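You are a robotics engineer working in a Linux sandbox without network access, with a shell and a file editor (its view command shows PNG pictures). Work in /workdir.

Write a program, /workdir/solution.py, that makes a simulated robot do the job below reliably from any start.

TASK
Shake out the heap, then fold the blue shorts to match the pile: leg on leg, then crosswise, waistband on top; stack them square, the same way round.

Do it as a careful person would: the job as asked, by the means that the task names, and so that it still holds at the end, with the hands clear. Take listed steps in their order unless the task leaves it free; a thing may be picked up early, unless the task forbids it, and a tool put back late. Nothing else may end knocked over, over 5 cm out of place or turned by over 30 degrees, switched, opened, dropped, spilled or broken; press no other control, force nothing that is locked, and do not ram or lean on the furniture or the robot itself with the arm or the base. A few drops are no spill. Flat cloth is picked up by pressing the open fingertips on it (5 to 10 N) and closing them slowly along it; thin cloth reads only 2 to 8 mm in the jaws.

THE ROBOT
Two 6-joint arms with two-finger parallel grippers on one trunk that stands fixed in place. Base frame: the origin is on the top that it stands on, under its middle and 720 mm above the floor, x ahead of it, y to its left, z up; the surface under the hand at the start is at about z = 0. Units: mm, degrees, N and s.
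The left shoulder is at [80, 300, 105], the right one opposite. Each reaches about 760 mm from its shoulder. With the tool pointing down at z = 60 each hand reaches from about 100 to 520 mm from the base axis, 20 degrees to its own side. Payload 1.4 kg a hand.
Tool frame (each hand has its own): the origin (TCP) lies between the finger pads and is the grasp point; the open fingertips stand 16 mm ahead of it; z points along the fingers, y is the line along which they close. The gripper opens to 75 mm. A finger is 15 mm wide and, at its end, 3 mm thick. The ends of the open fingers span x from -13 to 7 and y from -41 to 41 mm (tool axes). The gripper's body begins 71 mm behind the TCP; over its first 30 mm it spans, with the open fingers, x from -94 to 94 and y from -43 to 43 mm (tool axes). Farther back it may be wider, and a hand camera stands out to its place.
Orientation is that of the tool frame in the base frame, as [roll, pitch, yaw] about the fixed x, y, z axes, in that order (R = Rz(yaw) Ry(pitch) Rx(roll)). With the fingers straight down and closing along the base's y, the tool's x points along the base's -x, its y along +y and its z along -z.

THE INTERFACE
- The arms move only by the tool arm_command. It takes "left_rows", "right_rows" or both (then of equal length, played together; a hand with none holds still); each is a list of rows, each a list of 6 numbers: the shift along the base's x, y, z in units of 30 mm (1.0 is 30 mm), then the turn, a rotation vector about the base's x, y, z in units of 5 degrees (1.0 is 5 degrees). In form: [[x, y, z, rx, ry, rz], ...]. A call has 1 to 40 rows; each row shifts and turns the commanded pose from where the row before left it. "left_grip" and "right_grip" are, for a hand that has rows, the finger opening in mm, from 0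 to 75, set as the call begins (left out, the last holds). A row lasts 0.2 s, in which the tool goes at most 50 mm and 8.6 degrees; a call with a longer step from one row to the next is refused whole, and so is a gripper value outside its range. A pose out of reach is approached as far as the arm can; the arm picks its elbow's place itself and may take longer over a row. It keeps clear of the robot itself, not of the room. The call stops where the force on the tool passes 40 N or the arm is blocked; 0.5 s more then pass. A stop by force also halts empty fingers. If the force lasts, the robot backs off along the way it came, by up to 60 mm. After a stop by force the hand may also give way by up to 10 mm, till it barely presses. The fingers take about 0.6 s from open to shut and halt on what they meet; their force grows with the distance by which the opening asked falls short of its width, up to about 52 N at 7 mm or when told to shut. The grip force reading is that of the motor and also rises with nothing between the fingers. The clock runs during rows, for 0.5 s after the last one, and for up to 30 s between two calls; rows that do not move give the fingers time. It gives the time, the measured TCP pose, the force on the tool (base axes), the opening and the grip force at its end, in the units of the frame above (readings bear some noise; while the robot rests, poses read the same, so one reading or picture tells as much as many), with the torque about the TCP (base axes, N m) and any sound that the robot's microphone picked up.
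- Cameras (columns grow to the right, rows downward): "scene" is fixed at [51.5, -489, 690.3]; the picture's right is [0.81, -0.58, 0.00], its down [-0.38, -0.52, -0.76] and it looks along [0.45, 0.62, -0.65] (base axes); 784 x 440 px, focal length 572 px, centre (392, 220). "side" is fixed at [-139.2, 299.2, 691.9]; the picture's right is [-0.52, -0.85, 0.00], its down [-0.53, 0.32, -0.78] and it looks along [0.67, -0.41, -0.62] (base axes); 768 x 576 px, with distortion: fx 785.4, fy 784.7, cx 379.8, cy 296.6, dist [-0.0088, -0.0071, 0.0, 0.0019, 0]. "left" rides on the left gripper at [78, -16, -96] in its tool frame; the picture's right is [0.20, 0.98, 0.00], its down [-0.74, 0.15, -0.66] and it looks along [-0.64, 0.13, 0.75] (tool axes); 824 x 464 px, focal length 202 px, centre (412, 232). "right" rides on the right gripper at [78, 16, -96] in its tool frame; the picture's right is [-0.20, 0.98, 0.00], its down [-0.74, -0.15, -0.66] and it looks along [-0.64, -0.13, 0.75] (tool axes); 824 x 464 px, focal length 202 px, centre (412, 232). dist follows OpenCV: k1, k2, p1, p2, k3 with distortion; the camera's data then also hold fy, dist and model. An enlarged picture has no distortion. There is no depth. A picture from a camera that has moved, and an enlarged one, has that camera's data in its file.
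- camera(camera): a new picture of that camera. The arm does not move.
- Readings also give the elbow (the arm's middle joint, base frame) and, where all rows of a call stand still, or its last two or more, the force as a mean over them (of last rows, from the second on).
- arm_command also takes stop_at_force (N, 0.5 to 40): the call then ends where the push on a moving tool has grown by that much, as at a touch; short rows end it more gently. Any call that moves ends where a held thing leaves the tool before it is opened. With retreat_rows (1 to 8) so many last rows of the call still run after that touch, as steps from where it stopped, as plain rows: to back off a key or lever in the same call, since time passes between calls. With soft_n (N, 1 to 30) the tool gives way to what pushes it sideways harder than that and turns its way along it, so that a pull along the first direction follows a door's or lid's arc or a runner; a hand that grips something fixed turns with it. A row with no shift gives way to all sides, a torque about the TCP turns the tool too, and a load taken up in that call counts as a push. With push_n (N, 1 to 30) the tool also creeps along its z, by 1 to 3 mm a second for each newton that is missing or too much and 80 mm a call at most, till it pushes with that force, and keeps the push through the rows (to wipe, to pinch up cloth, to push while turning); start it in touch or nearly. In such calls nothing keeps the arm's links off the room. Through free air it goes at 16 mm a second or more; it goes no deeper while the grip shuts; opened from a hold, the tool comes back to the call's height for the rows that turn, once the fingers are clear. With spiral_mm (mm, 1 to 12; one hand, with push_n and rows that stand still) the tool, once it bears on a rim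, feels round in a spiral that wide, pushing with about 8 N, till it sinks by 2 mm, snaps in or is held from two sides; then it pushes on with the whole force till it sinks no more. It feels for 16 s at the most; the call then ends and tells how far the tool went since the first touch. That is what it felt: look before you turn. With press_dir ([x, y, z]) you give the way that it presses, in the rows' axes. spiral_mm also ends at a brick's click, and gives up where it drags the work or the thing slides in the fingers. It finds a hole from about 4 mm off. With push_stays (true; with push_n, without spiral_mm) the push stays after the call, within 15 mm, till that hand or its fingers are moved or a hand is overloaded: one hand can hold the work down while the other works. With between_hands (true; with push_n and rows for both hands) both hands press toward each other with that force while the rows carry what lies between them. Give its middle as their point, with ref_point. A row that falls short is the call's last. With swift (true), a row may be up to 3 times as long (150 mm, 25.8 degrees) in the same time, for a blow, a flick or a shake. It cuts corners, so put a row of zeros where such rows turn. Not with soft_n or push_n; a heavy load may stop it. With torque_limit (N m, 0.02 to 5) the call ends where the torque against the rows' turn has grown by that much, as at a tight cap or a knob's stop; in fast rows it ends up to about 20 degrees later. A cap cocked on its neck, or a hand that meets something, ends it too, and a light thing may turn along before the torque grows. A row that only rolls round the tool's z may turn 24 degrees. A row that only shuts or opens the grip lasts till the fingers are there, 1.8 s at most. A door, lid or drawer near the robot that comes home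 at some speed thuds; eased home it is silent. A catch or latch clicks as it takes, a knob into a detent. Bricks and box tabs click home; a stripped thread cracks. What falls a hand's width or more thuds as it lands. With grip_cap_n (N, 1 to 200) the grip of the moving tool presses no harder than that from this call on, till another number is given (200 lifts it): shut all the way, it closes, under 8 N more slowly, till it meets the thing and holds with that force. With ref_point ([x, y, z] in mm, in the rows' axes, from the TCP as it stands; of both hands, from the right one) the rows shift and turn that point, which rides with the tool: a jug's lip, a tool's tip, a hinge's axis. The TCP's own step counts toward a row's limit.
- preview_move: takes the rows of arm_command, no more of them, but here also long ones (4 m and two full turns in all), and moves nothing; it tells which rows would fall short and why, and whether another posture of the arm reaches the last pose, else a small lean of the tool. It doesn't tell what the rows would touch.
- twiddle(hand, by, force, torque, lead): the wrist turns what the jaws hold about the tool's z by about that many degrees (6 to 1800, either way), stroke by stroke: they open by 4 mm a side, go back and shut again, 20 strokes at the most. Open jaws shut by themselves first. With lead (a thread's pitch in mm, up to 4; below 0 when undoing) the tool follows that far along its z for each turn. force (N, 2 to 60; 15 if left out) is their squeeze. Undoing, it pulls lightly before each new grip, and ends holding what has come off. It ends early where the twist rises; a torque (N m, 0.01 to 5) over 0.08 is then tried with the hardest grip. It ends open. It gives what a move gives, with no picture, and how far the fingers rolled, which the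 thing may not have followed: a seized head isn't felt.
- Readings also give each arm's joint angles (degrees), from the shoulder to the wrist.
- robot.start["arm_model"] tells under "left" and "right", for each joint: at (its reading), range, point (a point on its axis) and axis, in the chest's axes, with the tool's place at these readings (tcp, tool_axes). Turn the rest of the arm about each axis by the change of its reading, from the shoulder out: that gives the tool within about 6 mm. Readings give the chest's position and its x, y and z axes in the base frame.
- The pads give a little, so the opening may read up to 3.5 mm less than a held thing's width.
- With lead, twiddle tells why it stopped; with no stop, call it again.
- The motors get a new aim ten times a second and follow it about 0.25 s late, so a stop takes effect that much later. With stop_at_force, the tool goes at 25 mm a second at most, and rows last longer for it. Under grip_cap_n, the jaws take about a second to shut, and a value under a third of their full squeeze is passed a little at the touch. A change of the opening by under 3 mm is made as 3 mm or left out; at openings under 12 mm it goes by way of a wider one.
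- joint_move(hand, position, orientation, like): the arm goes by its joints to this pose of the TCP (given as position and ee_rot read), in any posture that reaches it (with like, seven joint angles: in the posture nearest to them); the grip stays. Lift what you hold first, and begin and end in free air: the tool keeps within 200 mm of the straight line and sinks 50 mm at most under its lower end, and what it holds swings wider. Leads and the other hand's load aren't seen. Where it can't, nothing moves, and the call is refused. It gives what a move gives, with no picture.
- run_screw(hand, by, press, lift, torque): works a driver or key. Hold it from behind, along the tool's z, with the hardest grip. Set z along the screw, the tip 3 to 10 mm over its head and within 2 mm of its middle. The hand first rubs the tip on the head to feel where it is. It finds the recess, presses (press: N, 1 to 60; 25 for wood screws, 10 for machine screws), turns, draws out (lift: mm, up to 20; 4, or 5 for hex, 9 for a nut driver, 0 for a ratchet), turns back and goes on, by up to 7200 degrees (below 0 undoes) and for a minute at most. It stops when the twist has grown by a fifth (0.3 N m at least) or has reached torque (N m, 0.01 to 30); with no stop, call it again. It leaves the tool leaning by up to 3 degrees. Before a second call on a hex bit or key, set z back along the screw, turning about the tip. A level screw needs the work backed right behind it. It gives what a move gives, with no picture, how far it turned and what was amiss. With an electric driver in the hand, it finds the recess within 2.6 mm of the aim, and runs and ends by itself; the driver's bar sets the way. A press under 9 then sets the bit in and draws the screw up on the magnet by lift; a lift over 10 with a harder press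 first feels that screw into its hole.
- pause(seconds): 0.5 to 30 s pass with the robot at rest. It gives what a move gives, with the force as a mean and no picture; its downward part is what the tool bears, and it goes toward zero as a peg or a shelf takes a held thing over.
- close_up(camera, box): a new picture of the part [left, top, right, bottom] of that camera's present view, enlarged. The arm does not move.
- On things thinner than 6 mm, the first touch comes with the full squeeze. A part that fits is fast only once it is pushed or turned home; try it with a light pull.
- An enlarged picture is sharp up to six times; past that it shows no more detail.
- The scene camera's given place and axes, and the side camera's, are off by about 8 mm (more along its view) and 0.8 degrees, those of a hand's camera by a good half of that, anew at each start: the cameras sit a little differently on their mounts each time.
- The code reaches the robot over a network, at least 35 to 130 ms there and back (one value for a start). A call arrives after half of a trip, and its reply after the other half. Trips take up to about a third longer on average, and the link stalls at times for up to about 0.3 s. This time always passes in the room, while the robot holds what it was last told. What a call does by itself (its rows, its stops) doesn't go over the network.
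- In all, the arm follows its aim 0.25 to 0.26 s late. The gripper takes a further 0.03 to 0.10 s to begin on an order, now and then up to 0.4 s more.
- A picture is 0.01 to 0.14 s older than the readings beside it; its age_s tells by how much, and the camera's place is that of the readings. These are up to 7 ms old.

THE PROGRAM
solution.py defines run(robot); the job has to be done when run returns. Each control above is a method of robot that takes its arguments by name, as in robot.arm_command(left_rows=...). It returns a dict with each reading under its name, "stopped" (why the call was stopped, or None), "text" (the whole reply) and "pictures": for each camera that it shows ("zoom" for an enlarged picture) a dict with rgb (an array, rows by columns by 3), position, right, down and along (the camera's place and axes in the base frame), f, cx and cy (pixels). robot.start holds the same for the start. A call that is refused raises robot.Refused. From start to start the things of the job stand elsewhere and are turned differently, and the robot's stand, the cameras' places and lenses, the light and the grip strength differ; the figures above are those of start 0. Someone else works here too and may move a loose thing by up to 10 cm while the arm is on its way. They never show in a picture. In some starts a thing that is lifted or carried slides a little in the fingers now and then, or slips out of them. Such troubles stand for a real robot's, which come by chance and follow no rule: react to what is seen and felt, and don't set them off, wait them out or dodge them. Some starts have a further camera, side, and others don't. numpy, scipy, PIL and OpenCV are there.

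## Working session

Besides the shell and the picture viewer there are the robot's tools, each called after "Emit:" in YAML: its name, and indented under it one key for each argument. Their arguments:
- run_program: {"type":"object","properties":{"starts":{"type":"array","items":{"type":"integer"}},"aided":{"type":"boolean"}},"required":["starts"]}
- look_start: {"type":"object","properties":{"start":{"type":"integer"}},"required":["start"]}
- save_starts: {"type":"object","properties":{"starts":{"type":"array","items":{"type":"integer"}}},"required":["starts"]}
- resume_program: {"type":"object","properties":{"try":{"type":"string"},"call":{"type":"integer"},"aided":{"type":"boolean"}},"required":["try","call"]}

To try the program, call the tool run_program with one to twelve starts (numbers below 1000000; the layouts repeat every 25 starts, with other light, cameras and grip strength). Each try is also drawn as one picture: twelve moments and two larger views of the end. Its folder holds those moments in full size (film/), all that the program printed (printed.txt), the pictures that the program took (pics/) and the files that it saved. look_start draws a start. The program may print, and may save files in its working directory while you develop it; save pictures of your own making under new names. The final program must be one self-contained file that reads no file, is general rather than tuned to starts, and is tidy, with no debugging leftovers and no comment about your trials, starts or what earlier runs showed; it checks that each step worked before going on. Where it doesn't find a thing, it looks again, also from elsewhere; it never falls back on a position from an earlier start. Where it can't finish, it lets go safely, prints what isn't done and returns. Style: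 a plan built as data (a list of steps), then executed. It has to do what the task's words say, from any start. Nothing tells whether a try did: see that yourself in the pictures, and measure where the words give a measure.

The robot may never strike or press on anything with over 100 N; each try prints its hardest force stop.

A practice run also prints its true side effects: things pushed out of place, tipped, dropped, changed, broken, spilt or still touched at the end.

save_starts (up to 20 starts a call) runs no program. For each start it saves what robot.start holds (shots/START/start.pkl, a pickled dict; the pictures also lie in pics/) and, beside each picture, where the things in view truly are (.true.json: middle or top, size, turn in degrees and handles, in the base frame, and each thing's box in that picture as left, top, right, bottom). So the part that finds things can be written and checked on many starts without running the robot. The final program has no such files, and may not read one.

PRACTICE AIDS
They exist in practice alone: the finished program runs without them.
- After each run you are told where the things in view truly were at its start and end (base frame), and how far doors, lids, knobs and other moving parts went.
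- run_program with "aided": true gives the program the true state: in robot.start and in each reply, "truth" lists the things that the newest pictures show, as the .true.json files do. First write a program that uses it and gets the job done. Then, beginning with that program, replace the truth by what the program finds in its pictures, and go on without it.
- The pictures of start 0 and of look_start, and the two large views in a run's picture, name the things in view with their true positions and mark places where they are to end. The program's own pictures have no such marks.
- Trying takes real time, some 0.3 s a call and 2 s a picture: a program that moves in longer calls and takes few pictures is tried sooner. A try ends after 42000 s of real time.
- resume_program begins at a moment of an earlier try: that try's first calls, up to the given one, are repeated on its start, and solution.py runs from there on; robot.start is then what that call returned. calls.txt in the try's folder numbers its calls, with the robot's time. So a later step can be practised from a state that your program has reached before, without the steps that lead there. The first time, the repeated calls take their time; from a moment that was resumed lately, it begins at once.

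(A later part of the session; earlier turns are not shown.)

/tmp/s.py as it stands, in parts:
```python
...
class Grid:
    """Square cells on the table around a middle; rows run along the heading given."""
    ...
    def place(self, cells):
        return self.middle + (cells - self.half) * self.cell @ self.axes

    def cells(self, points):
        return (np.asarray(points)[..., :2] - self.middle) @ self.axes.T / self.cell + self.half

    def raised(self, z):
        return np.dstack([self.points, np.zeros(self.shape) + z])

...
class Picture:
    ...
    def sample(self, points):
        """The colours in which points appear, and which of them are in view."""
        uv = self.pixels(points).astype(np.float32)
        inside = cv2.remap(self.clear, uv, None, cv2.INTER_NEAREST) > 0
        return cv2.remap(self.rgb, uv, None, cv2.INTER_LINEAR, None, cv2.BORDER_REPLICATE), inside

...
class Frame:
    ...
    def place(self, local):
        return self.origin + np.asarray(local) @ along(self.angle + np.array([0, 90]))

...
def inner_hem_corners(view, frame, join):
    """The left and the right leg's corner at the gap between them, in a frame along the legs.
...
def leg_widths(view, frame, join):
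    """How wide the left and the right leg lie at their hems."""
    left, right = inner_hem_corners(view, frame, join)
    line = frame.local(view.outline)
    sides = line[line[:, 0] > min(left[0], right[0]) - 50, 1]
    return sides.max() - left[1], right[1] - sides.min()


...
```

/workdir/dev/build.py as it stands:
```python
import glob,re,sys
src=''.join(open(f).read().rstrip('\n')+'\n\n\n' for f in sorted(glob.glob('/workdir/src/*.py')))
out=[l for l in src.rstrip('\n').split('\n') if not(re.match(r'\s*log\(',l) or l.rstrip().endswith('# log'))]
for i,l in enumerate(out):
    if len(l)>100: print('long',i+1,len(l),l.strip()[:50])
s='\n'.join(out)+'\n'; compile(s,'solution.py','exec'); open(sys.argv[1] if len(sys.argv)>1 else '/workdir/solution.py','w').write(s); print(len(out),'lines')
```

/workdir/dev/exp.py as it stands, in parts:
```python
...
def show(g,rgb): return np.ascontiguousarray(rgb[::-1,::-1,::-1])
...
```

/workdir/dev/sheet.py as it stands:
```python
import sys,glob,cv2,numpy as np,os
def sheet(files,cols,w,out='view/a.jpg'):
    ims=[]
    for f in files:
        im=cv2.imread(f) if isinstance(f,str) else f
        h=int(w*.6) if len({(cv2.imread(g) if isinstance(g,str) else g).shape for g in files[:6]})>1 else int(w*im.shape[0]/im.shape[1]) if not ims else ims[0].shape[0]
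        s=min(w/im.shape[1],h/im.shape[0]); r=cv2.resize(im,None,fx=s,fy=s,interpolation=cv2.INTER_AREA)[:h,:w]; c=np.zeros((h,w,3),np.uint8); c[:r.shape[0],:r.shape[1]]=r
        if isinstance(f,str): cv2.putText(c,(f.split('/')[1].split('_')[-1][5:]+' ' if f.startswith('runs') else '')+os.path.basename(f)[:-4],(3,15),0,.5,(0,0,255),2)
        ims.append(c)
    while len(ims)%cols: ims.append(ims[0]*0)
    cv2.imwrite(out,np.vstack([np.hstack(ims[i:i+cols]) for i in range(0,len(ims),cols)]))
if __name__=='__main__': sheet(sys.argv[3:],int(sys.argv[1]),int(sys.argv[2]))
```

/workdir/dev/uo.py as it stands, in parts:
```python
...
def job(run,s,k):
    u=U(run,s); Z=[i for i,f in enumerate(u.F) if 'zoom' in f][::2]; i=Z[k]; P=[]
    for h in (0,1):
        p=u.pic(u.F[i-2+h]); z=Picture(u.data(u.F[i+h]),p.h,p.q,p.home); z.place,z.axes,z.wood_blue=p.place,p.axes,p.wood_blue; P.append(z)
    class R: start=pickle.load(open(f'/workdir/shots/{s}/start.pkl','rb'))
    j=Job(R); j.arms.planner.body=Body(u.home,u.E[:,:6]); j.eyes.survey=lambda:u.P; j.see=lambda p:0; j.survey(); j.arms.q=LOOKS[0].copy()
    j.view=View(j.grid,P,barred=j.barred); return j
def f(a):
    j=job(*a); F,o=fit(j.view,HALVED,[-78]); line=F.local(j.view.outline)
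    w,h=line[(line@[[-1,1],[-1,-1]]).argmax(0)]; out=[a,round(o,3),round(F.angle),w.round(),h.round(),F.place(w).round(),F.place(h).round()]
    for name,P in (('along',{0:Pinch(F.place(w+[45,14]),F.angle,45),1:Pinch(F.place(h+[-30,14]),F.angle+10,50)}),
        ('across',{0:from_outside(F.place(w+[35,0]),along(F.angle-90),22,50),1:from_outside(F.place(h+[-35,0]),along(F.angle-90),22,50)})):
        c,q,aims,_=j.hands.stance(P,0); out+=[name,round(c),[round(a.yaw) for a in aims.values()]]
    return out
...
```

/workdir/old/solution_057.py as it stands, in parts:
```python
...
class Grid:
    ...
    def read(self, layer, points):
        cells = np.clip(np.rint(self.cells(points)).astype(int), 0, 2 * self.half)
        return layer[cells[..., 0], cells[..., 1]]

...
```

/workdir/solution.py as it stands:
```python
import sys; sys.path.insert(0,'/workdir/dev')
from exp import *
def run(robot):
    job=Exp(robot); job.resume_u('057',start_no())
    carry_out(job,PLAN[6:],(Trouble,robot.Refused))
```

```bash
cd /workdir; d=runs/060_start469; ls $d; grep -v "^#" $d/log.txt | cut -c1-200; grep "^#" $d/log.txt | cut -c1-190 | head -24; python3 - <<'E'
import cv2,glob,sys
sys.path.insert(0,'dev')
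from sheet import sheet
d='runs/060_start469'
ims=[cv2.imread(f) for f in sorted(glob.glob(d+'/v*.jpg'))]
ims+=[cv2.imread(f) for f in sorted(glob.glob(d+'/film/*.png'))[:8]]
ims=[cv2.resize(i,(530,int(530*i.shape[0]/i.shape[1]))) for i in ims]
import numpy as np
H=max(i.shape[0] for i in ims); ims=[np.pad(i,((0,H-i.shape[0]),(0,0),(0,0))) for i in ims]
sheet(ims,3,530)
E
```

```text
calls.pkl
calls.txt
film
film.png
log.txt
pics
printed.txt
solution.py
v00_half.jpg
v00_half.pkl
v01_end.jpg
v01_end.pkl
pile Frame(origin=array([ 193.9, -479.4]), angle=np.float64(-4.086941932411207)) 0.9602549681289839
overlap 0.8513451743502677
pinch 0.0 [[-36.0, -8.0, 138.0, 54.0, -1.0, 42.0], [42.0, 15.0, 114.0, 55.0, -2.0, -65.0]] {0: (array([206., 220.,   0.]), -83, -82), 1: (array([ 292., -128.,    0.]), 107, 106)}
offs [[2.0, -1.0, 1.0], [0.0, 1.0, -1.0]]
TRY 7 {0: (3.5, 45, 5.5, array([12.2,  1.2,  3.7])), 1: (2.85, 50, 3.3, array([7.3, 2.2, 0.9]))}
span 367
agree [np.float64(0.83), np.float64(0.82)]
overlap 0.7463287344196763
TROUBLE lay the halves even the legs do not lie on each other
overlap 0.7463287344196763
TROUBLE fold crosswise onto the pile the legs do not lie on each other
overlap 0.7463287344196763
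TROUBLE fold crosswise onto the pile the legs do not lie on each other
agree [np.float64(0.87), np.float64(0.85)]
agree [np.float64(0.78)]
end [[236, 541, 1], [301, 358, 15], [105, 770, 15], [96, 817, 23], [-46, 726, 8]] quad [[110, 822], [-53, 734], [55, 315], [301, 358]] 34.0 pile [ 2. -4.] -1 [338.0, -340.0]
lack -3
#1 t=None real=4 cpu=2.20 camera left ([[278, 13, 2], [527, -115, 9], [336, 299, 13], [335, 337, 25], [187, 254, 9]], 0.46, 46.0)
#2 t=None real=5 cpu=0.00 camera right ([[278, 13, 2], [527, -115, 9], [336, 299, 13], [335, 337, 25], [187, 254, 9]], 0.46, 46.0)
#3 t=None real=7 cpu=0.66 close_up left [541, 0, 824, 265] ([[278, 13, 2], [527, -115, 9], [336, 299, 13], [335, 337, 25], [187, 254, 9]], 0.46, 46.0)
#4 t=None real=7 cpu=0.00 close_up right [39, 12, 367, 264] ([[278, 13, 2], [527, -115, 9], [336, 299, 13], [335, 337, 25], [187, 254, 9]], 0.46, 46.0)
#5 t=216.5 real=12 cpu=0.44 18 {'swift': True, 'left_grip': 45.0, 'right_grip': 50.0} L[206. 233.  78.] F[-0. -1.  1.] w45.1/0 R[ 292. -137.   76.] F[ 1. -1.  0.] w50.0/0 n[187 254   9] 
#6 t=None real=13 cpu=0.00 camera left ([[278, 13, 2], [527, -115, 9], [336, 299, 13], [335, 337, 25], [187, 254, 9]], 0.46, 46.0)
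#7 t=None real=14 cpu=0.01 camera right ([[278, 13, 2], [527, -115, 9], [336, 299, 13], [335, 337, 25], [187, 254, 9]], 0.46, 46.0)
#8 t=217.9 real=15 cpu=0.03 3  L[205. 232.  48.] F[2. 0. 1.] w45.1/0 R[ 292. -138.   46.] F[ 0. -0.  0.] w50.0/0 n[187 254   9] 
#9 t=218.7 real=17 cpu=0.00 1  L[207. 231.  42.] F[0. 0. 1.] w45.1/0 R[ 292. -138.   38.] F[ 0. -1.  1.] w50.0/0 n[187 254   9] 
#10 t=220.3 real=30 cpu=0.03 5  L[206. 232.  21.] F[-1. -1. 14.] w44.8/0 R[ 289. -140.   16.] F[-2.  0. 12.] w49.6/0 n[187 254   8] 
#11 t=223.5 real=68 cpu=0.00 1 {'grip_cap_n': 25, 'left_grip': 0, 'right_grip': 0} L[217. 232.  19.] F[ 1. -1. 15.] w6.7/25 R[ 299. -136.   14.] F[-0.  0. 13.] w3.7/27 n[193 244  14] 
#12 t=224.8 real=82 cpu=0.00 1 {'grip_cap_n': 45, 'left_grip': 0, 'right_grip': 0} L[217. 232.  19.] F[ 1. -0. 15.] w5.5/50 R[ 299. -136.   14.] F[-1. -0. 11.] w3.3/49 n[193 243  14] 
#13 t=225.6 real=91 cpu=0.00 1 {'grip_cap_n': 200, 'left_grip': 0, 'right_grip': 0} L[217. 232.  19.] F[ 0. -0. 15.] w5.5/50 R[ 299. -136.   14.] F[-0. -2. 12.] w3.3/50 n[193 243  14] 
#14 t=226.8 real=103 cpu=0.02 3  L[220. 230.  54.] F[ 1. -0. -1.] w5.5/50 R[ 300. -134.   46.] F[ 0.  1. -2.] w3.3/50 n[196 242  47] 
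#15 t=230.1 real=132 cpu=0.13 12 {'swift': True} L[384. 274. 370.] F[-1. -2. -3.] w5.2/50 R[ 379. -110.  380.] F[-1.  2. -4.] w3.3/50 n[374 295 369] 
#16 t=233.9 real=160 cpu=0.01 16 {'swift': True} L[379. 281. 378.] F[-1. -2. -2.] w5.2/49 R[ 383. -107.  375.] F[ 0.  2. -2.] w3.3/50 n[370 304 378] 
#17 t=240.1 real=214 cpu=0.27 27 {'swift': True} L[215. 231.  26.] F[ 1. -1.  0.] w4.8/50 R[ 286. -152.   15.] F[2. 1. 1.] w3.3/50 n[196 245  18] 
#18 t=241.3 real=223 cpu=0.00 1 {'left_grip': 25, 'right_grip': 25} L[210. 237.  26.] F[ 0.  0. -0.] w24.8/0 R[ 286. -156.   15.] F[ 2.  1. -1.] w25.2/0 n[192 252  17] 
#19 t=243.7 real=236 cpu=0.06 9  L[180. 230. 101.] F[-1. -0. -1.] w24.8/0 R[ 257. -164.   93.] F[ 0. -1. -0.] w25.2/0 n[187 250   8] 
#20 t=248.1 real=240 cpu=0.06 18 {'swift': True, 'left_grip': 75, 'right_grip': 75} L[254. 177. 488.] F[-0.  0. -0.] w75.1/0 R[ 416. -293.  406.] F[-1.  1. -1.] w74.7/0 n[187 250   8] 
#21 t=248.9 real=241 cpu=0.00 1  L[253. 177. 488.] F[ 0.  1. -0.] w75.1/0 R[ 416. -293.  406.] F[-1.  2. -2.] w74.7/0 n[187 250   8] 
#22 t=None real=242 cpu=0.00 camera left ([[459, 50, 1], [514, -136, 15], [340, 286, 15], [333, 333, 23], [187, 250, 8]], 0.57, 34.0)
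#23 t=None real=242 cpu=0.00 camera right ([[459, 50, 1], [514, -136, 15], [340, 286, 15], [333, 333, 23], [187, 250, 8]], 0.57, 34.0)
#24 t=None real=244 cpu=0.67 close_up left [511, 0, 824, 265] ([[459, 50, 1], [514, -136, 15], [340, 286, 15], [333, 333, 23], [187, 250, 8]], 0.57, 34.0)
```

View /workdir/view/a.jpg

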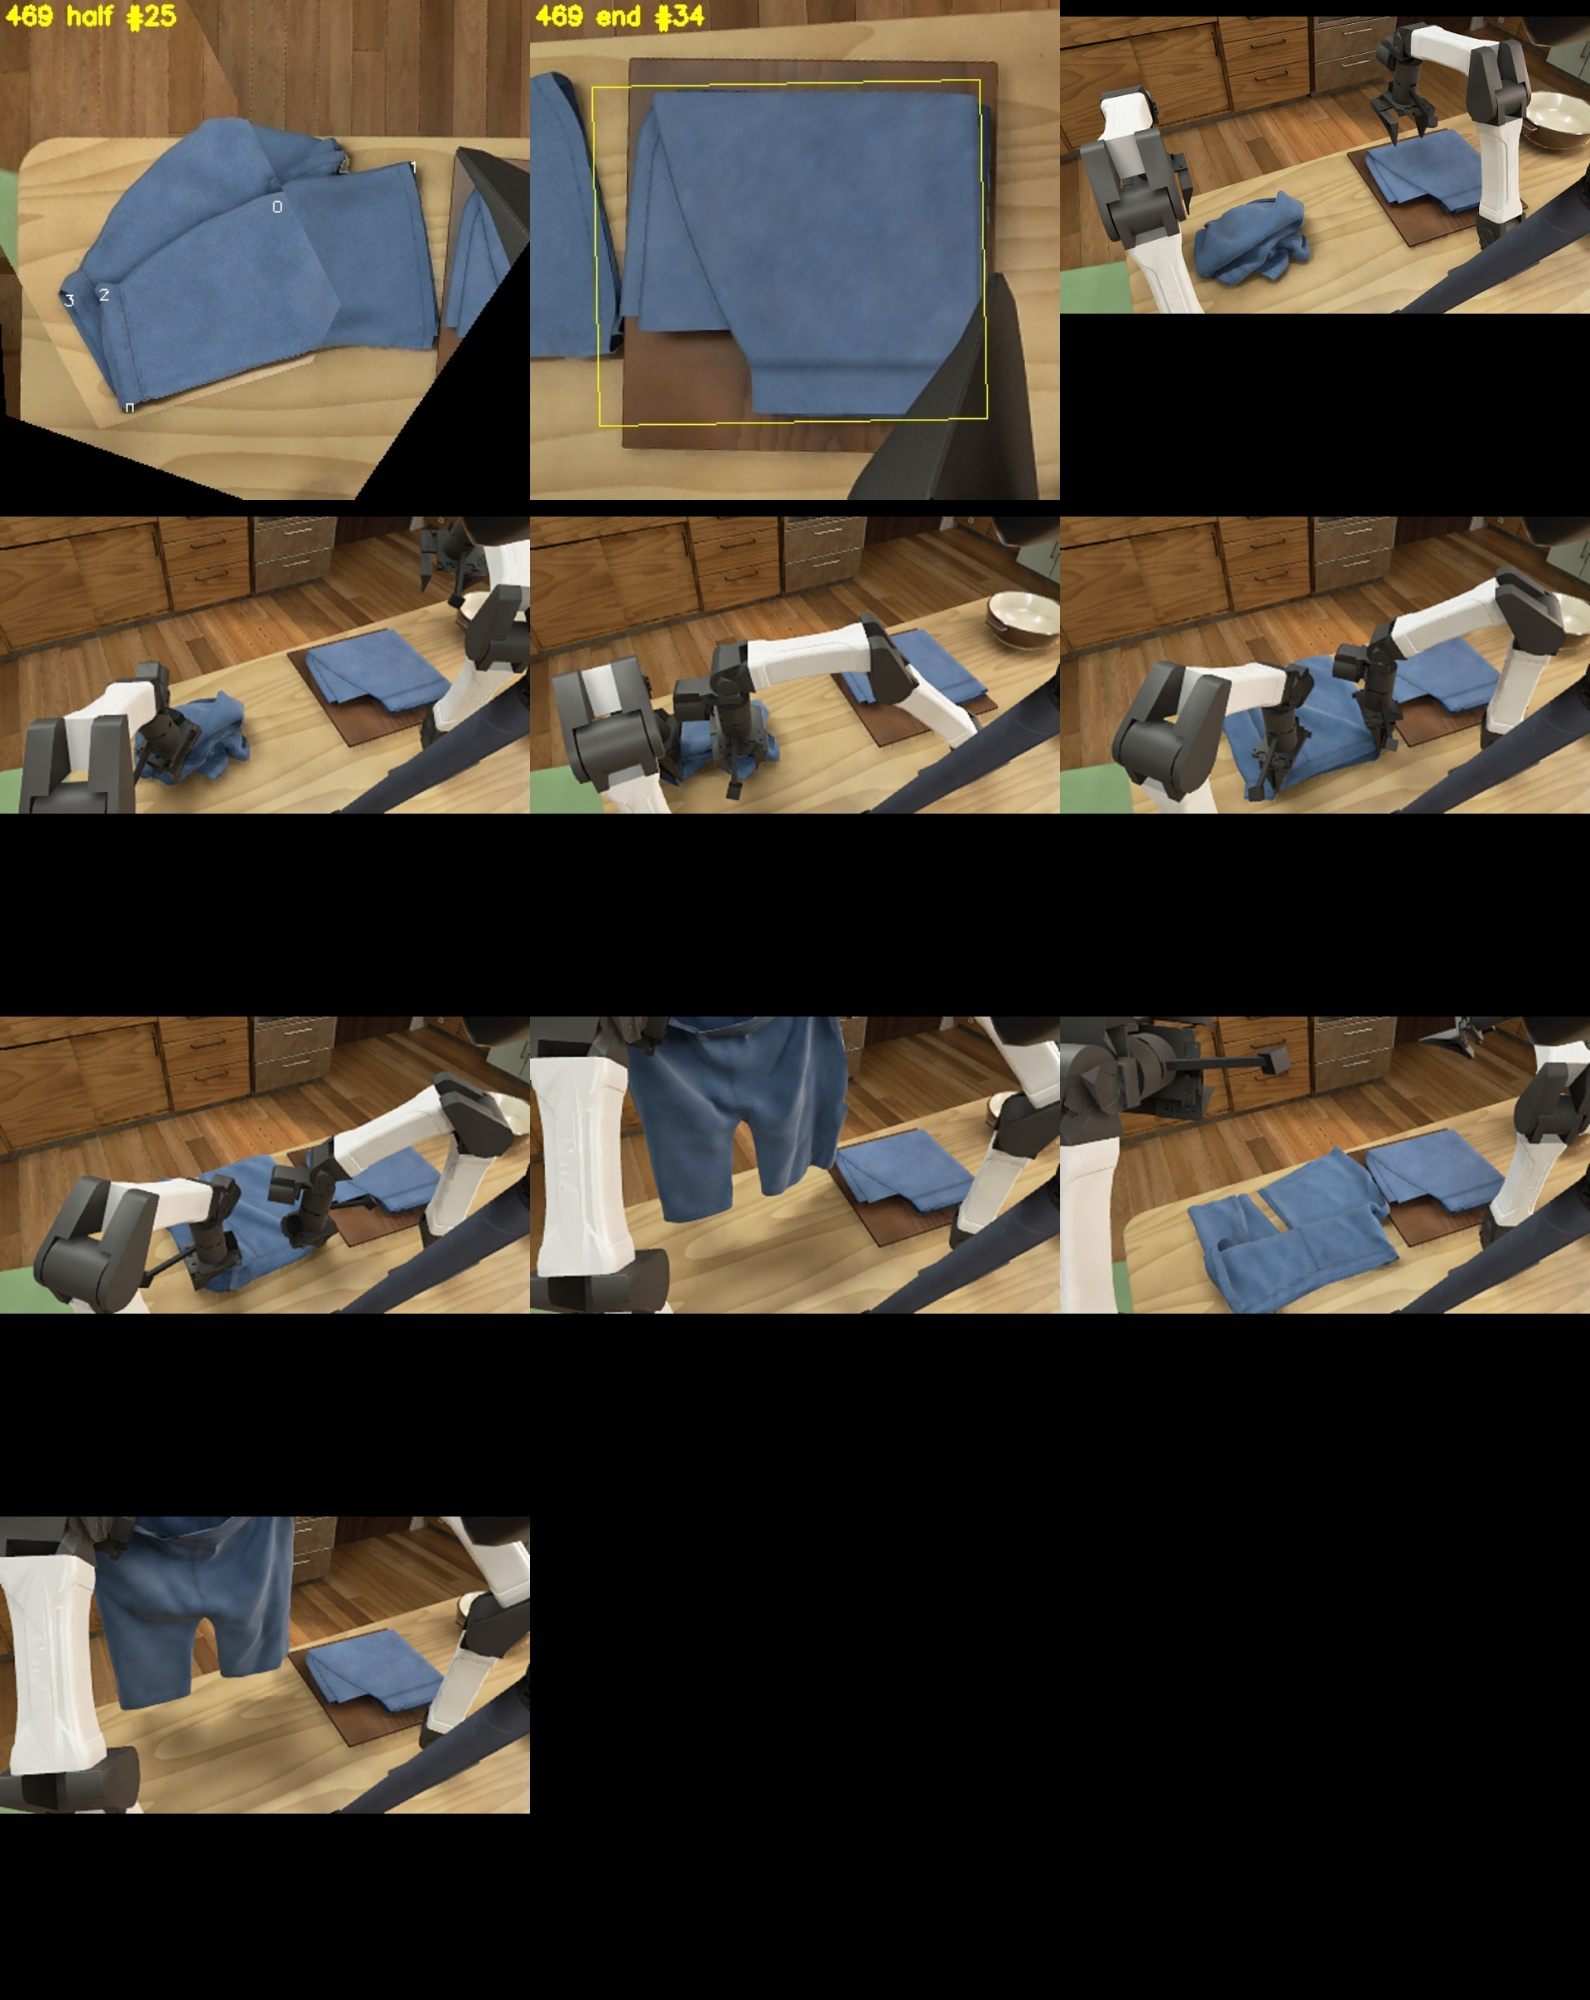

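```bash
cd /workdir; cp old/src_057/*.py src/; python3 dev/build.py; cmp solution.py old/solution_057.py && echo same; ls runs/057_start469/film; sed -n 93,116p runs/057_start469/calls.txt | tr '\n' ';'; echo; python3 - <<'E'
import glob,re
for d in sorted(glob.glob('/workdir/runs/04[0-7]_*')):
    try: L=open(d+'/log.txt').read().split('\n')
    except OSError: continue
    for i,l in enumerate(L):
        if l.startswith('TRY') and '(2.85' in l:
            w=re.findall(r'2.85, 75, ([\d.]+), array\((\[.*?\])',l)[0]
            hem=[x for x in L[:i] if x.startswith('hems')][-1]
            ws=[]; ov=''
            for x in L[i+1:i+22]:
                m=re.findall(r'R\[.*?w([\d.]+)/',x)
                if m and float(m[0])<20: ws.append(m[0])
                if x.startswith('overlap'): ov=x[8:13]
            print(d[-12:],l.split()[1],w[0],re.sub(r' +',' ',w[1]),ws[:6],ov,re.sub(r' +',' ',hem))
E
```

```text
1539 lines
same
00_0s.png
01_23s.png
02_54s.png
03_80s.png
04_112s.png
05_141s.png
06_200s.png
07_254s.png
08_316s.png
09_394s.png
10_490s.png
11_578s.png
93 163.4 s close_up;94 166.9 s arm_command;95 166.9 s camera;96 167.0 s camera;97 168.3 s arm_command;98 169.0 s arm_command;99 170.0 s arm_command;100 171.6 s arm_command;101 176.1 s arm_command;102 176.9 s arm_command;103 177.6 s arm_command;104 178.8 s arm_command;105 180.0 s arm_command;106 183.8 s arm_command;107 184.6 s arm_command;108 185.3 s arm_command;109 186.8 s arm_command;110 191.9 s arm_command;111 194.1 s arm_command;112 200.4 s arm_command;113 201.4 s arm_command;114 203.8 s arm_command;115 207.4 s arm_command;116 208.2 s arm_command;
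040_start375 7 5.6 [ 0.8, -2.8, 8.1] ['5.6', '5.6', '5.2', '5.2'] 0.920 hems [499.5 94.9] [499.5 94.9]
040_start376 7 3.7 [1.1, 1. , 6.6] ['3.7', '3.7', '3.7', '3.7'] 0.921 hems [502.5 161.9] [507.7 146.2]
040_start377 7 3.5 [-0.5, 0.2, 9.3] ['3.5', '3.5', '3.5', '3.5'] 0.922 hems [479.7 182.6] [481.7 160.4]
040_start378 7 3.8 [-0.2, -3. , 5. ] ['3.6', '3.8', '3.8', '3.6'] 0.929 hems [463.8 119.6] [463.8 119.6]
040_start379 7 3.5 [-2.5, 1. , 3.9] ['3.5', '3.5', '3.5', '3.5'] 0.905 hems [511. 51.9] [517.8 39.6]
040_start380 7 3.9 [0. , 2.4, 5. ] ['3.9', '3.9', '3.9', '3.9'] 0.932 hems [459.9 115.2] [464.2 96.4]
040_start400 7 3.4 [2.3, 5.8, 6.9] ['3.4', '3.4', '3.4', '3.4'] 0.916 hems [496.8 140.1] [501.7 121.5]
040_start401 7 3.2 [4.2, 4.6, 7.9] ['2.9', '2.9', '2.9', '2.9'] 0.912 hems [503.6 213.4] [502.1 191.7]
040_start404 7 4.2 [-4.5, -0.5, 3.6] ['4.2', '4.1', '4.1', '4.1'] 0.881 hems [466.7 53.1] [466.7 53.1]
040_start405 7 4.8 [ 0. , -2. , 4.6] ['4.6', '4.8', '4.8', '4.6'] 0.922 hems [444.1 119.8] [444.1 119.8]
040_start409 7 4.8 [4.1, 2.3, 7.3] ['4.8', '4.8', '4.8', '4.6'] 0.919 hems [518. 99.9] [518. 99.9]
040_start410 7 3.5 [ 2.5, -1.4, 6.6] ['3.5', '3.5', '3.5', '3.5'] 0.924 hems [500.5 139.9] [500.5 139.9]
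042_start381 7 4.6 [ 0.8, -3.1, 6.1] ['4.6', '4.4', '4.4', '4.4'] 0.913 hems [502.9 42.2] [502.9 42.2]
042_start382 7 3.2 [-4. , -0.8, 4.3] ['3.2', '3.3', '3.3', '3.3'] 0.888 hems [485. 73.6] [476.2 50.8]
042_start383 7 5.1 [-2.3, -6.7, 4.9] ['5.1', '5.1', '5.1', '5.1'] 0.912 hems [508. 36.9] [508. 36.9]
042_start384 7 3.8 [4.6, 1.6, 7.8] ['3.5', '3.8', '3.8', '3.8'] 0.922 hems [527.5 109.9] [525.6 91. ]
042_start385 7 3.7 [0.3, 0.2, 5.9] ['3.7', '3.7', '3.7', '3.7'] 0.929 hems [516.7 92.7] [516.7 92.7]
042_start386 7 4.1 [4.7, 1.3, 4.6] ['3.7', '4.1', '4.1', '4.1'] 0.927 hems [436.1 157.5] [436.1 157.5]
042_start387 7 3.8 [-0.3, 4. , 9. ] ['3.8', '3.8', '3.8', '3.8'] 0.909 hems [475.8 68.1] [475.8 68.1]
042_start389 7 2.4 [0.6, 2.6, 5.7] ['3.1', '2.8', '2.8', '3.8', '3.1', '3.1']  hems [464.3 129.8] [456.9 112.1]
042_start389 4 2.8 [4.9, 0.1, 5.4] ['3.8', '3.1', '3.1', '3.1', '3.1', '3.1'] 0.868 hems [464.3 129.8] [456.9 112.1]
042_start389 4 3.1 [5.4, 0.7, 2.5] ['3.1', '3.1', '3.1', '3.1'] 0.868 hems [464.3 129.8] [456.9 112.1]
042_start390 7 3.6 [-1.1, 1.1, 3. ] ['3.6', '3.4', '3.4', '3.4'] 0.918 hems [485.5 76.9] [489.7 54. ]
042_start391 7 3.5 [-0.1, 5.1, 8.4] ['3.5', '3.5', '3.5', '3.5'] 0.924 hems [455.5 172.3] [455.5 172.3]
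042_start392 7 3.8 [0.1, 5.1, 7.3] ['3.8', '3.6', '3.5', '3.5'] 0.900 hems [450. 185.5] [450. 185.5]
042_start393 7 3.6 [0.6, 2.7, 7.8] ['3.3', '3.6', '3.6', '3.6'] 0.913 hems [486. 145.9] [486. 145.9]
043_start375 7 3.5 [-3. , 2.6, 7. ] ['3.5', '3.5', '3.5', '3.5'] 0.930 hems [504.4 137.1] [509.6 114.3]
043_start376 7 4.1 [3. , 0.6, 7.8] ['3.7', '3.7', '3.7', '3.7'] 0.925 hems [469.4 181.6] [467.7 164.4]
043_start377 7 3.5 [3.6, 0. , 7.8] ['3.5', '3.5', '3.5', '3.5'] 0.922 hems [472.4 150. ] [470.6 139. ]
043_start378 7 5.0 [-0. , -4.4, 4.7] ['4.8', '4.3', '4.3', '4.3'] 0.922 hems [463.1 122.4] [463.1 122.4]
043_start379 7 3.5 [-3.1, 2.7, 4.1] ['3.5', '3.5', '3.5', '3.5'] 0.901 hems [510. 46.4] [510. 46.4]
043_start380 7 3.9 [-2.2, 2.3, 5.6] ['3.9', '3.9', '3.9', '3.9'] 0.915 hems [462. 144.2] [462. 144.2]
043_start394 7 3.9 [-1.2, 1.4, 4.2] ['3.6', '3.6', '3.6', '3.6'] 0.926 hems [485.2 75.5] [485.2 75.5]
043_start395 7 4.2 [4.1, 0.4, 6.2] ['4.2', '4.2', '4.2', '4.2'] 0.932 hems [436.7 173.2] [436.7 173.2]
043_start398 7 3.6 [1.8, 2.2, 5.9] ['3.6', '3.6', '3.6', '3.6'] 0.913 hems [506.3 142.1] [506.3 142.1]
043_start399 7 3.6 [ 2.8, -0.6, 4.8] ['3.6', '3.6', '3.6', '3.6'] 0.915 hems [471.6 129. ] [471.6 129. ]
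047_start427 7 3.5 [-1.5, 3.7, 8.7] ['3.5', '3.7', '3.7', '3.5'] 0.925 hems [513.8 125.5] [521.2 111.9]
047_start435 7 3.8 [1.2, 0.8, 5.4] ['3.8', '3.8', '3.8', '3.6'] 0.932 hems [518.2 111.4] [518.2 111.4]
047_start436 7 3.6 [1.7, 0.2, 5.8] ['3.6', '3.6', '3.6', '3.6'] 0.925 hems [472. 158.] [472. 158.]
047_start437 7 3.4 [0.3, 1.8, 8.9] ['3.4', '3.4', '3.4', '3.4'] 0.933 hems [479.8 104.3] [482. 80.]
047_start439 7 3.4 [5.1, 1.8, 6.7] ['3.3', '3.4', '3.4', '3.3'] 0.910 hems [455.4 157.8] [454.8 135.6]
047_start440 7 3.5 [-6.2, -1.5, 3.3] ['3.5', '3.5', '3.5', '3.5'] 0.926 hems [481.3 67.6] [480.9 47.4]
047_start441 7 4.9 [3.9, 3.7, 9. ] ['4.9', '4.5', '4.5', '4.3'] 0.921 hems [452.4 164.6] [452.4 164.6]
047_start442 7 3.6 [4.6, 2.3, 8. ] ['3.6', '3.6', '3.6', '3.6'] 0.913 hems [468.8 183.5] [465.6 171.9]
047_start443 7 3.6 [1.4, 6. , 8.6] ['3.6', '3.6', '3.6', '3.6'] 0.931 hems [506.9 168. ] [502. 147.6]
047_start444 7 3.6 [-3.6, -3.6, 3.5] ['3.6', '3.6', '3.6', '3.6'] 0.911 hems [444.2 90.1] [453.7 71.8]
047_start445 7 3.7 [ 4.1, -1.2, 7.7] ['3.7', '3.7', '3.7', '3.7'] 0.911 hems [476.8 192.2] [475.4 173. ]
047_start446 7 4.4 [4.1, 5.4, 6.4] ['4.4', '4.4', '4.4', '4.2'] 0.937 hems [495.7 127.2] [495.7 127.2]
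```

```bash
cd /workdir; python3 - <<'E'
import sys,os; sys.path.insert(0,'/workdir/dev')
from uo import *
os.chdir('/tmp')
j=job('057',469,3); v=j.view
l,r=j.desk.place(inner_hem_corners(v,j.desk,0.)); print(l,r,leg_widths(v,j.desk,0.))
d='/workdir/runs/057_start469'
ims=[]
g=Grid((l+r)/2-[40,0],130,.5)
for p in v.pictures:
    im=show(g,p.sample(g.raised(3))[0])
    for q in (l,r): cv2.circle(im,tuple(int(c) for c in (2*g.half-g.cells(q))[::-1]),3,(0,0,255),-1)
    ims.append(cv2.resize(im,(780,780))[100:560])
F=sorted(f for f in glob.glob(d+'/pics/*.png') if 114<int(f.split('/')[-1].split('_')[0])<120); print(F)
ims+=[cv2.resize(cv2.imread(f),(780,460)) for f in [f for f in F if 'right' in f][:1]+[d+'/film/06_200s.png']]
sheet(ims,2,780)
E
```

```text
[484.  101.6] [479.5  83.1] (np.float64(156.0127126418933), np.float64(279.4692579983538))
['/workdir/runs/057_start469/pics/115_zoom.png', '/workdir/runs/057_start469/pics/117_left.png', '/workdir/runs/057_start469/pics/118_right.png']
```

View /workdir/view/a.jpg

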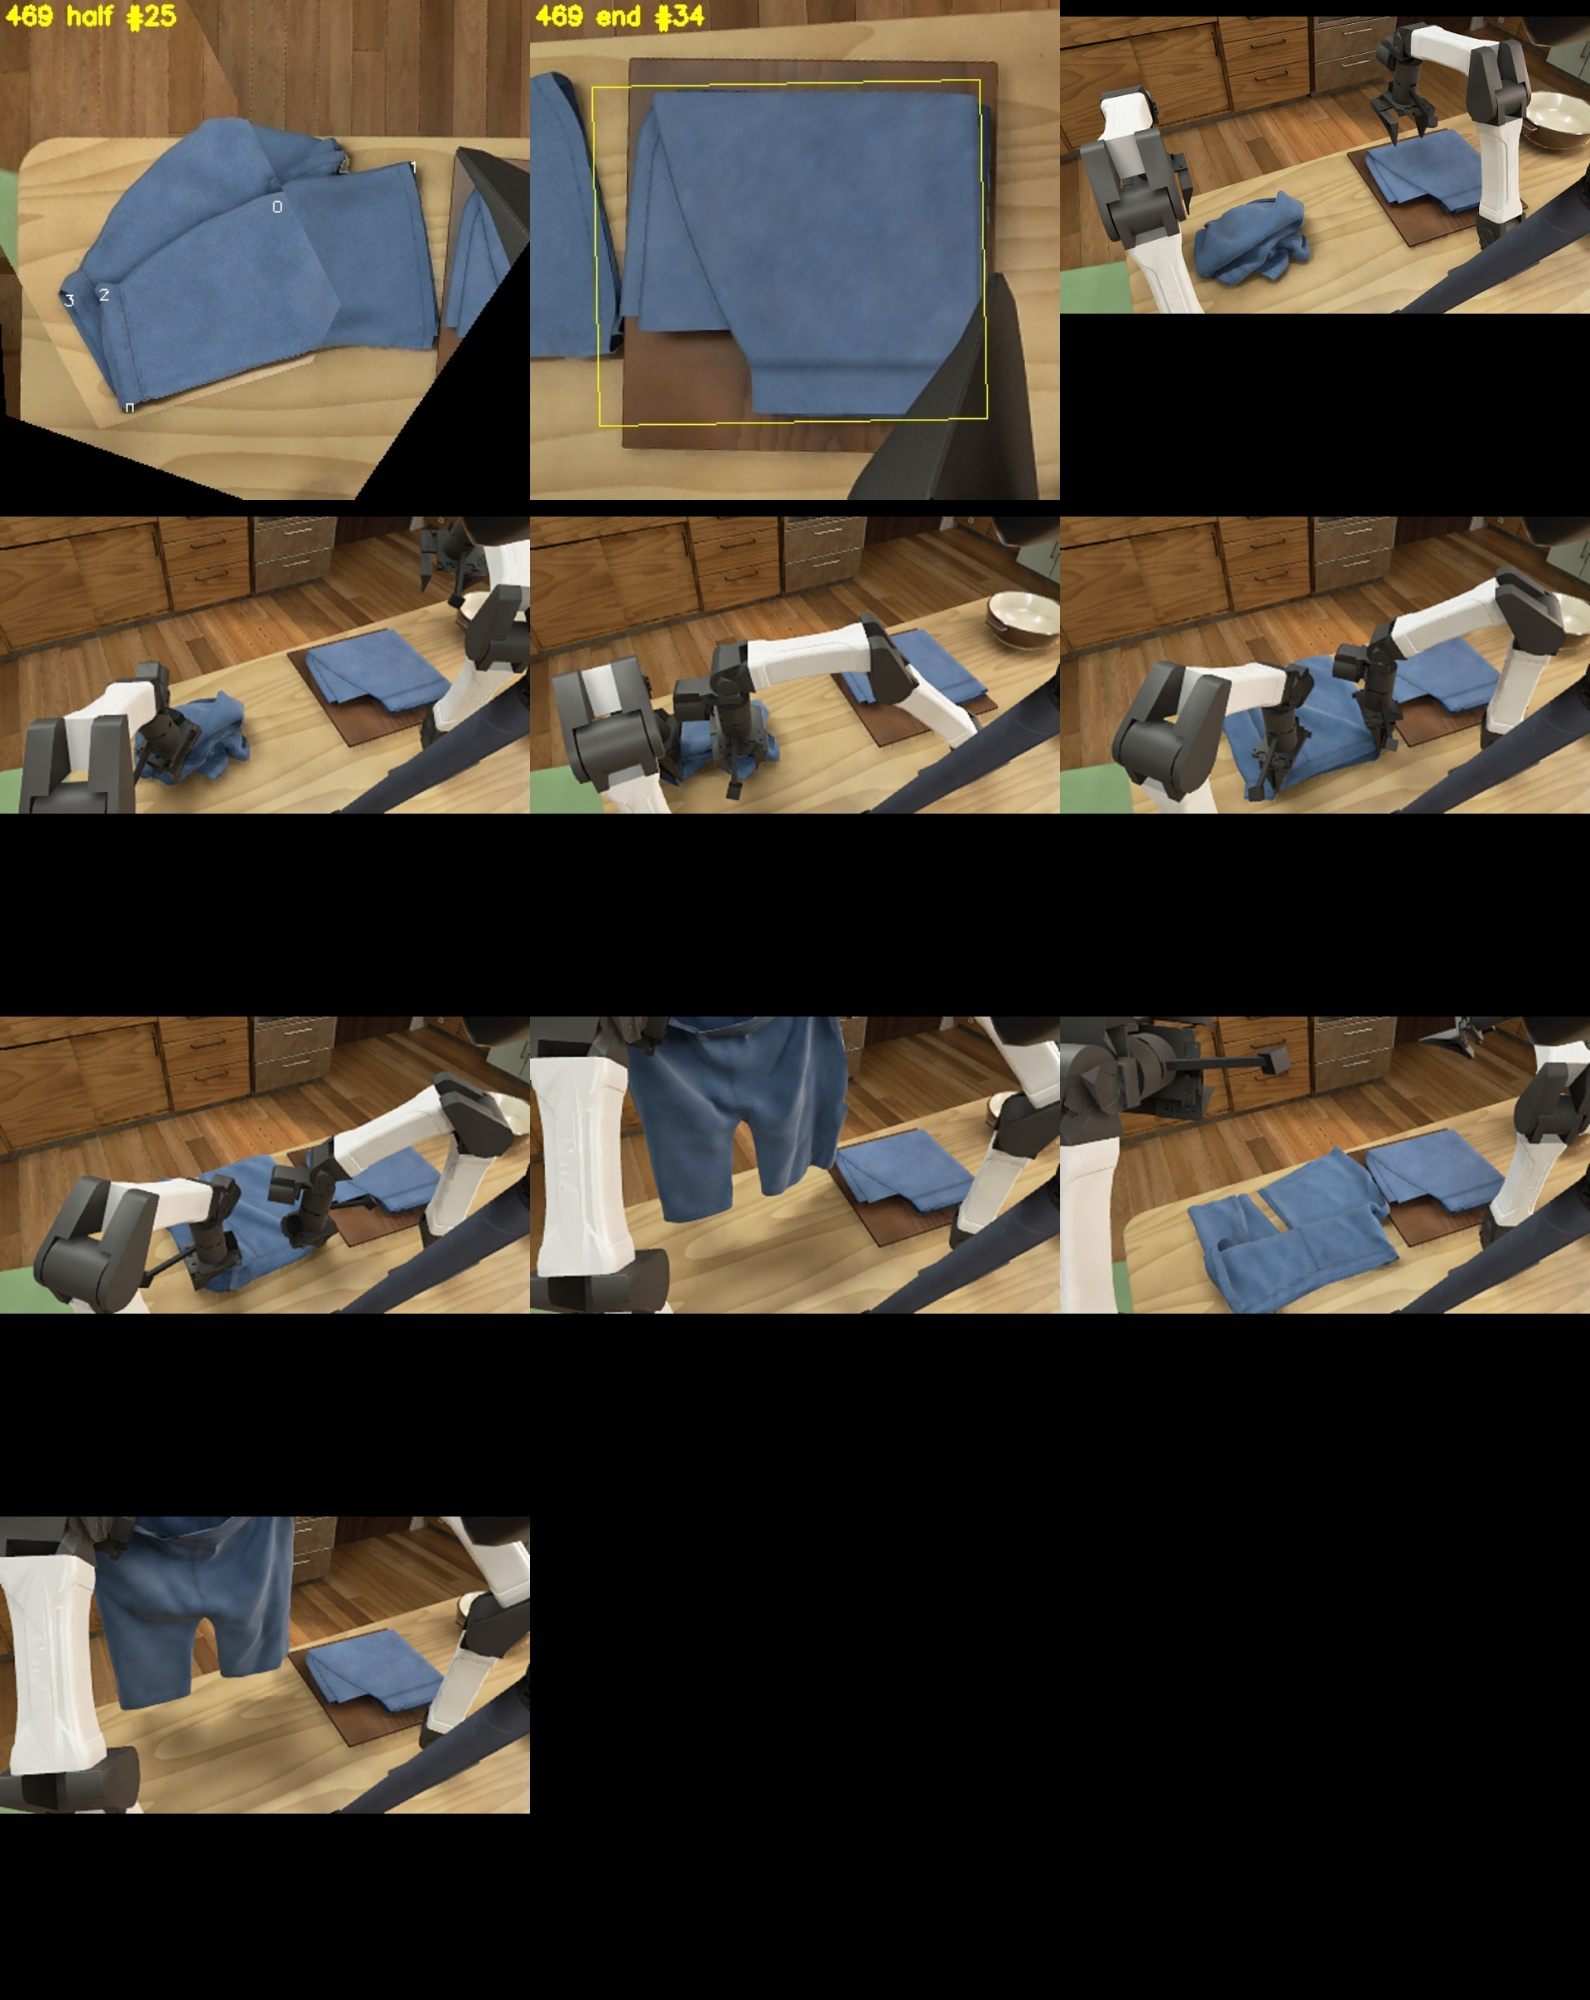

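```bash
cd /workdir; cat dev/sheet.py; ls -la /tmp/view/a.jpg /tmp/a.jpg 2>&1 | head; python3 - <<'E'
import glob,re
for d in sorted(glob.glob('/workdir/runs/04[0-7]_*')+glob.glob('/workdir/runs/03[5-8]_*')):
    try: L=open(d+'/log.txt').read().split('\n')
    except OSError: continue
    for i,l in enumerate(L):
        if l.startswith('TRY 4') and ('(2.85' in l or '(3.5, 60' in l):
            print(d[-12:], [x[:140] for x in L[:i] if x.startswith('TRY')][-1]); 
            for x in L[i-5:i+1]: print('   ',re.sub(r' +',' ',x)[:170])
            print('   ',[x[:13] for x in L[i:i+25] if x.startswith('overlap')])
E
```

```text
import sys,glob,cv2,numpy as np,os
def sheet(files,cols,w,out='view/a.jpg'):
    ims=[]
    for f in files:
        im=cv2.imread(f) if isinstance(f,str) else f
        h=int(w*.6) if len({(cv2.imread(g) if isinstance(g,str) else g).shape for g in files[:6]})>1 else int(w*im.shape[0]/im.shape[1]) if not ims else ims[0].shape[0]
        s=min(w/im.shape[1],h/im.shape[0]); r=cv2.resize(im,None,fx=s,fy=s,interpolation=cv2.INTER_AREA)[:h,:w]; c=np.zeros((h,w,3),np.uint8); c[:r.shape[0],:r.shape[1]]=r
        if isinstance(f,str): cv2.putText(c,(f.split('/')[1].split('_')[-1][5:]+' ' if f.startswith('runs') else '')+os.path.basename(f)[:-4],(3,15),0,.5,(0,0,255),2)
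        ims.append(c)
    while len(ims)%cols: ims.append(ims[0]*0)
    cv2.imwrite(out,np.vstack([np.hstack(ims[i:i+cols]) for i in range(0,len(ims),cols)]))
if __name__=='__main__': sheet(sys.argv[3:],int(sys.argv[1]),int(sys.argv[2]))
ls: cannot access '/tmp/view/a.jpg': No such file or directory
ls: cannot access '/tmp/a.jpg': No such file or directory
042_start389 TRY 7 {0: (3.5, 60, 4.5, array([ 6.5, -4.9,  5.9])), 1: (2.85, 75, 2.4, array([0.6, 2.6, 5.7]))}
    #106 t=197.0 real=3130 cpu=0.00 1 {'right_grip': 75.0} L[204. 92. 19.] F[-1. 1. 14.] w4.5/48 R[434. 136. 23.] F[-1. 1. 10.] w74.5/0 n[180 91 25] 
    #107 t=198.5 real=3176 cpu=0.02 3 L[204. 92. 19.] F[-0. 1. 16.] w4.5/48 R[434. 136. 21.] F[-1. 2. 16.] w74.5/0 n[180 91 25] 
    #108 t=203.0 real=3321 cpu=0.00 1 {'grip_cap_n': 25, 'right_grip': 0} L[204. 92. 19.] F[-3. 1. 17.] w5.2/27 R[434. 120. 19.] F[-1. -1. 18.] w3.1/37 n[180 91 25] 
    #109 t=204.5 real=3367 cpu=0.00 1 {'grip_cap_n': 45, 'right_grip': 0} L[204. 92. 19.] F[-2. 1. 17.] w4.5/60 R[434. 120. 19.] F[-2. -1. 16.] w2.8/60 n[180 91 25] 
    #110 t=205.4 real=3393 cpu=0.00 1 {'grip_cap_n': 200, 'right_grip': 0} L[204. 92. 19.] F[-1. 1. 16.] w4.5/60 R[434. 120. 19.] F[-1. -1. 16.] w2.8/60 n[180 91 25] 
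    TRY 4 {1: (2.85, 75, 2.8, array([4.9, 0.1, 5.4]))}
    ['overlap 0.868']
042_start389 TRY 4 {1: (2.85, 75, 2.8, array([4.9, 0.1, 5.4]))}
    #111 t=206.8 real=3435 cpu=0.00 1 {'right_grip': 75.0} L[204. 92. 19.] F[-1. 1. 16.] w4.5/60 R[435. 134. 21.] F[-1. 1. 13.] w74.2/0 n[180 91 25] 
    #112 t=208.1 real=3470 cpu=0.01 3 L[204. 92. 19.] F[-2. 1. 15.] w4.5/60 R[435. 134. 20.] F[-1. 2. 18.] w74.2/0 n[180 91 25] 
    #113 t=213.0 real=3616 cpu=0.00 1 {'grip_cap_n': 25, 'right_grip': 0} L[204. 92. 19.] F[-2. 0. 17.] w5.2/28 R[435. 121. 16.] F[-0. -0. 20.] w3.8/25 n[180 91 25] 
    #114 t=214.4 real=3657 cpu=0.00 1 {'grip_cap_n': 45, 'right_grip': 0} L[204. 92. 19.] F[-2. 2. 17.] w4.5/60 R[435. 121. 16.] F[-0. -0. 19.] w3.1/60 n[181 91 25] 
    #115 t=215.2 real=3682 cpu=0.00 1 {'grip_cap_n': 200, 'right_grip': 0} L[204. 92. 19.] F[-2. 1. 17.] w4.5/60 R[435. 121. 16.] F[ 0. -0. 21.] w3.1/60 n[180 91 25] 
    TRY 4 {1: (2.85, 75, 3.1, array([5.4, 0.7, 2.5]))}
    ['overlap 0.868']
```

```bash
cd /workdir; for d in runs/04[0-7]_*; do [ -f $d/log.txt ] && echo "$(basename $d) $(grep -h '^legs' $d/log.txt | tr -d '\n.' | sed 's/legs//g') $(grep -h '^overlap' $d/log.txt | cut -c9-13)"; done | awk 'NF>4 || $2<"[185"'; python3 - <<'E'
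import sys,os; sys.path.insert(0,'/workdir/dev')
from uo import *
j=job('057',469,3); v=j.view
l,r=j.desk.place(inner_hem_corners(v,j.desk,0.))
d='/workdir/runs/057_start469'
ims=[]
g=Grid((l+r)/2-[40,0],130,.5)
for p in v.pictures:
    im=show(g,p.sample(g.raised(3))[0])
    for q in (l,r): cv2.circle(im,tuple(int(c) for c in (2*g.half-g.cells(q))[::-1]),3,(0,0,255),-1)
    ims.append(cv2.resize(im,(780,780))[100:560])
ims+=[cv2.resize(cv2.imread(f),(780,460)) for f in [d+'/pics/118_right.png',d+'/film/06_200s.png']]
sheet(ims,2,780)
E
rm -f log.txt
```

```text
040_start377  [169 261] 0.922
040_start379  [177 244] 0.905
040_start404  [153 251] [145 251] [187 247] 0.881
042_start389  [164 271] [240 272] 0.868
043_start387  [151 235] 
043_start394  [184 276] 0.926
043_start396  
046_start428  
047_start439  [164 269] [166 280] 0.910
047_start440  [250 162] [174 168] 0.926
047_start444  [150 259] [150 263] [161 258] 0.911
```

View /workdir/view/a.jpg

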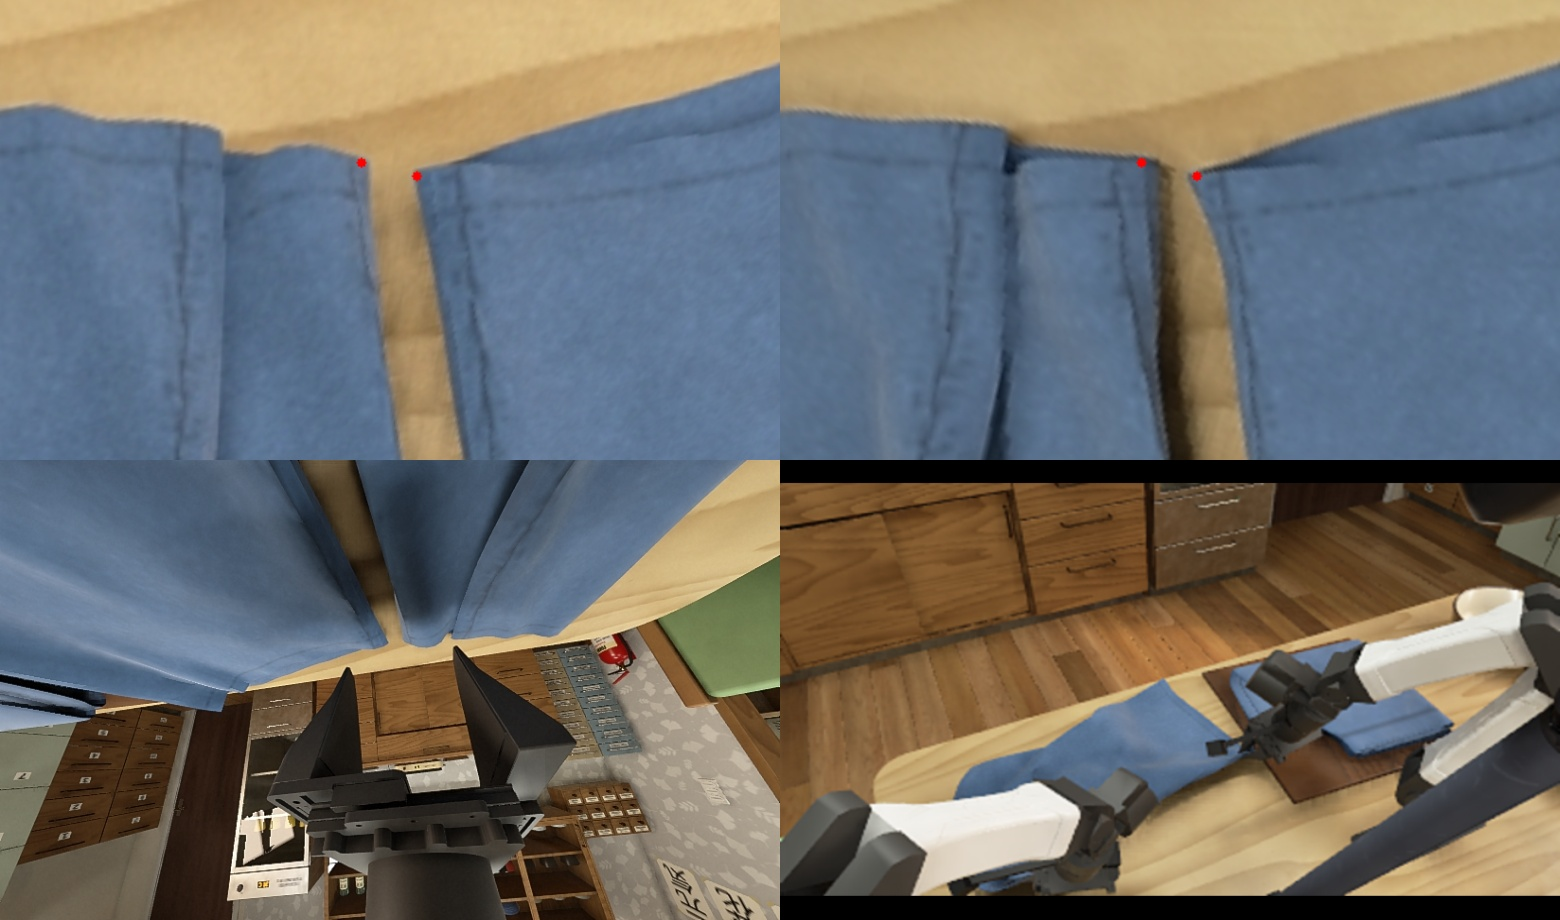

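```bash
cd /workdir; python3 dev/build.py; cmp solution.py old/solution_057.py && echo same
```

```text
1539 lines
same
```

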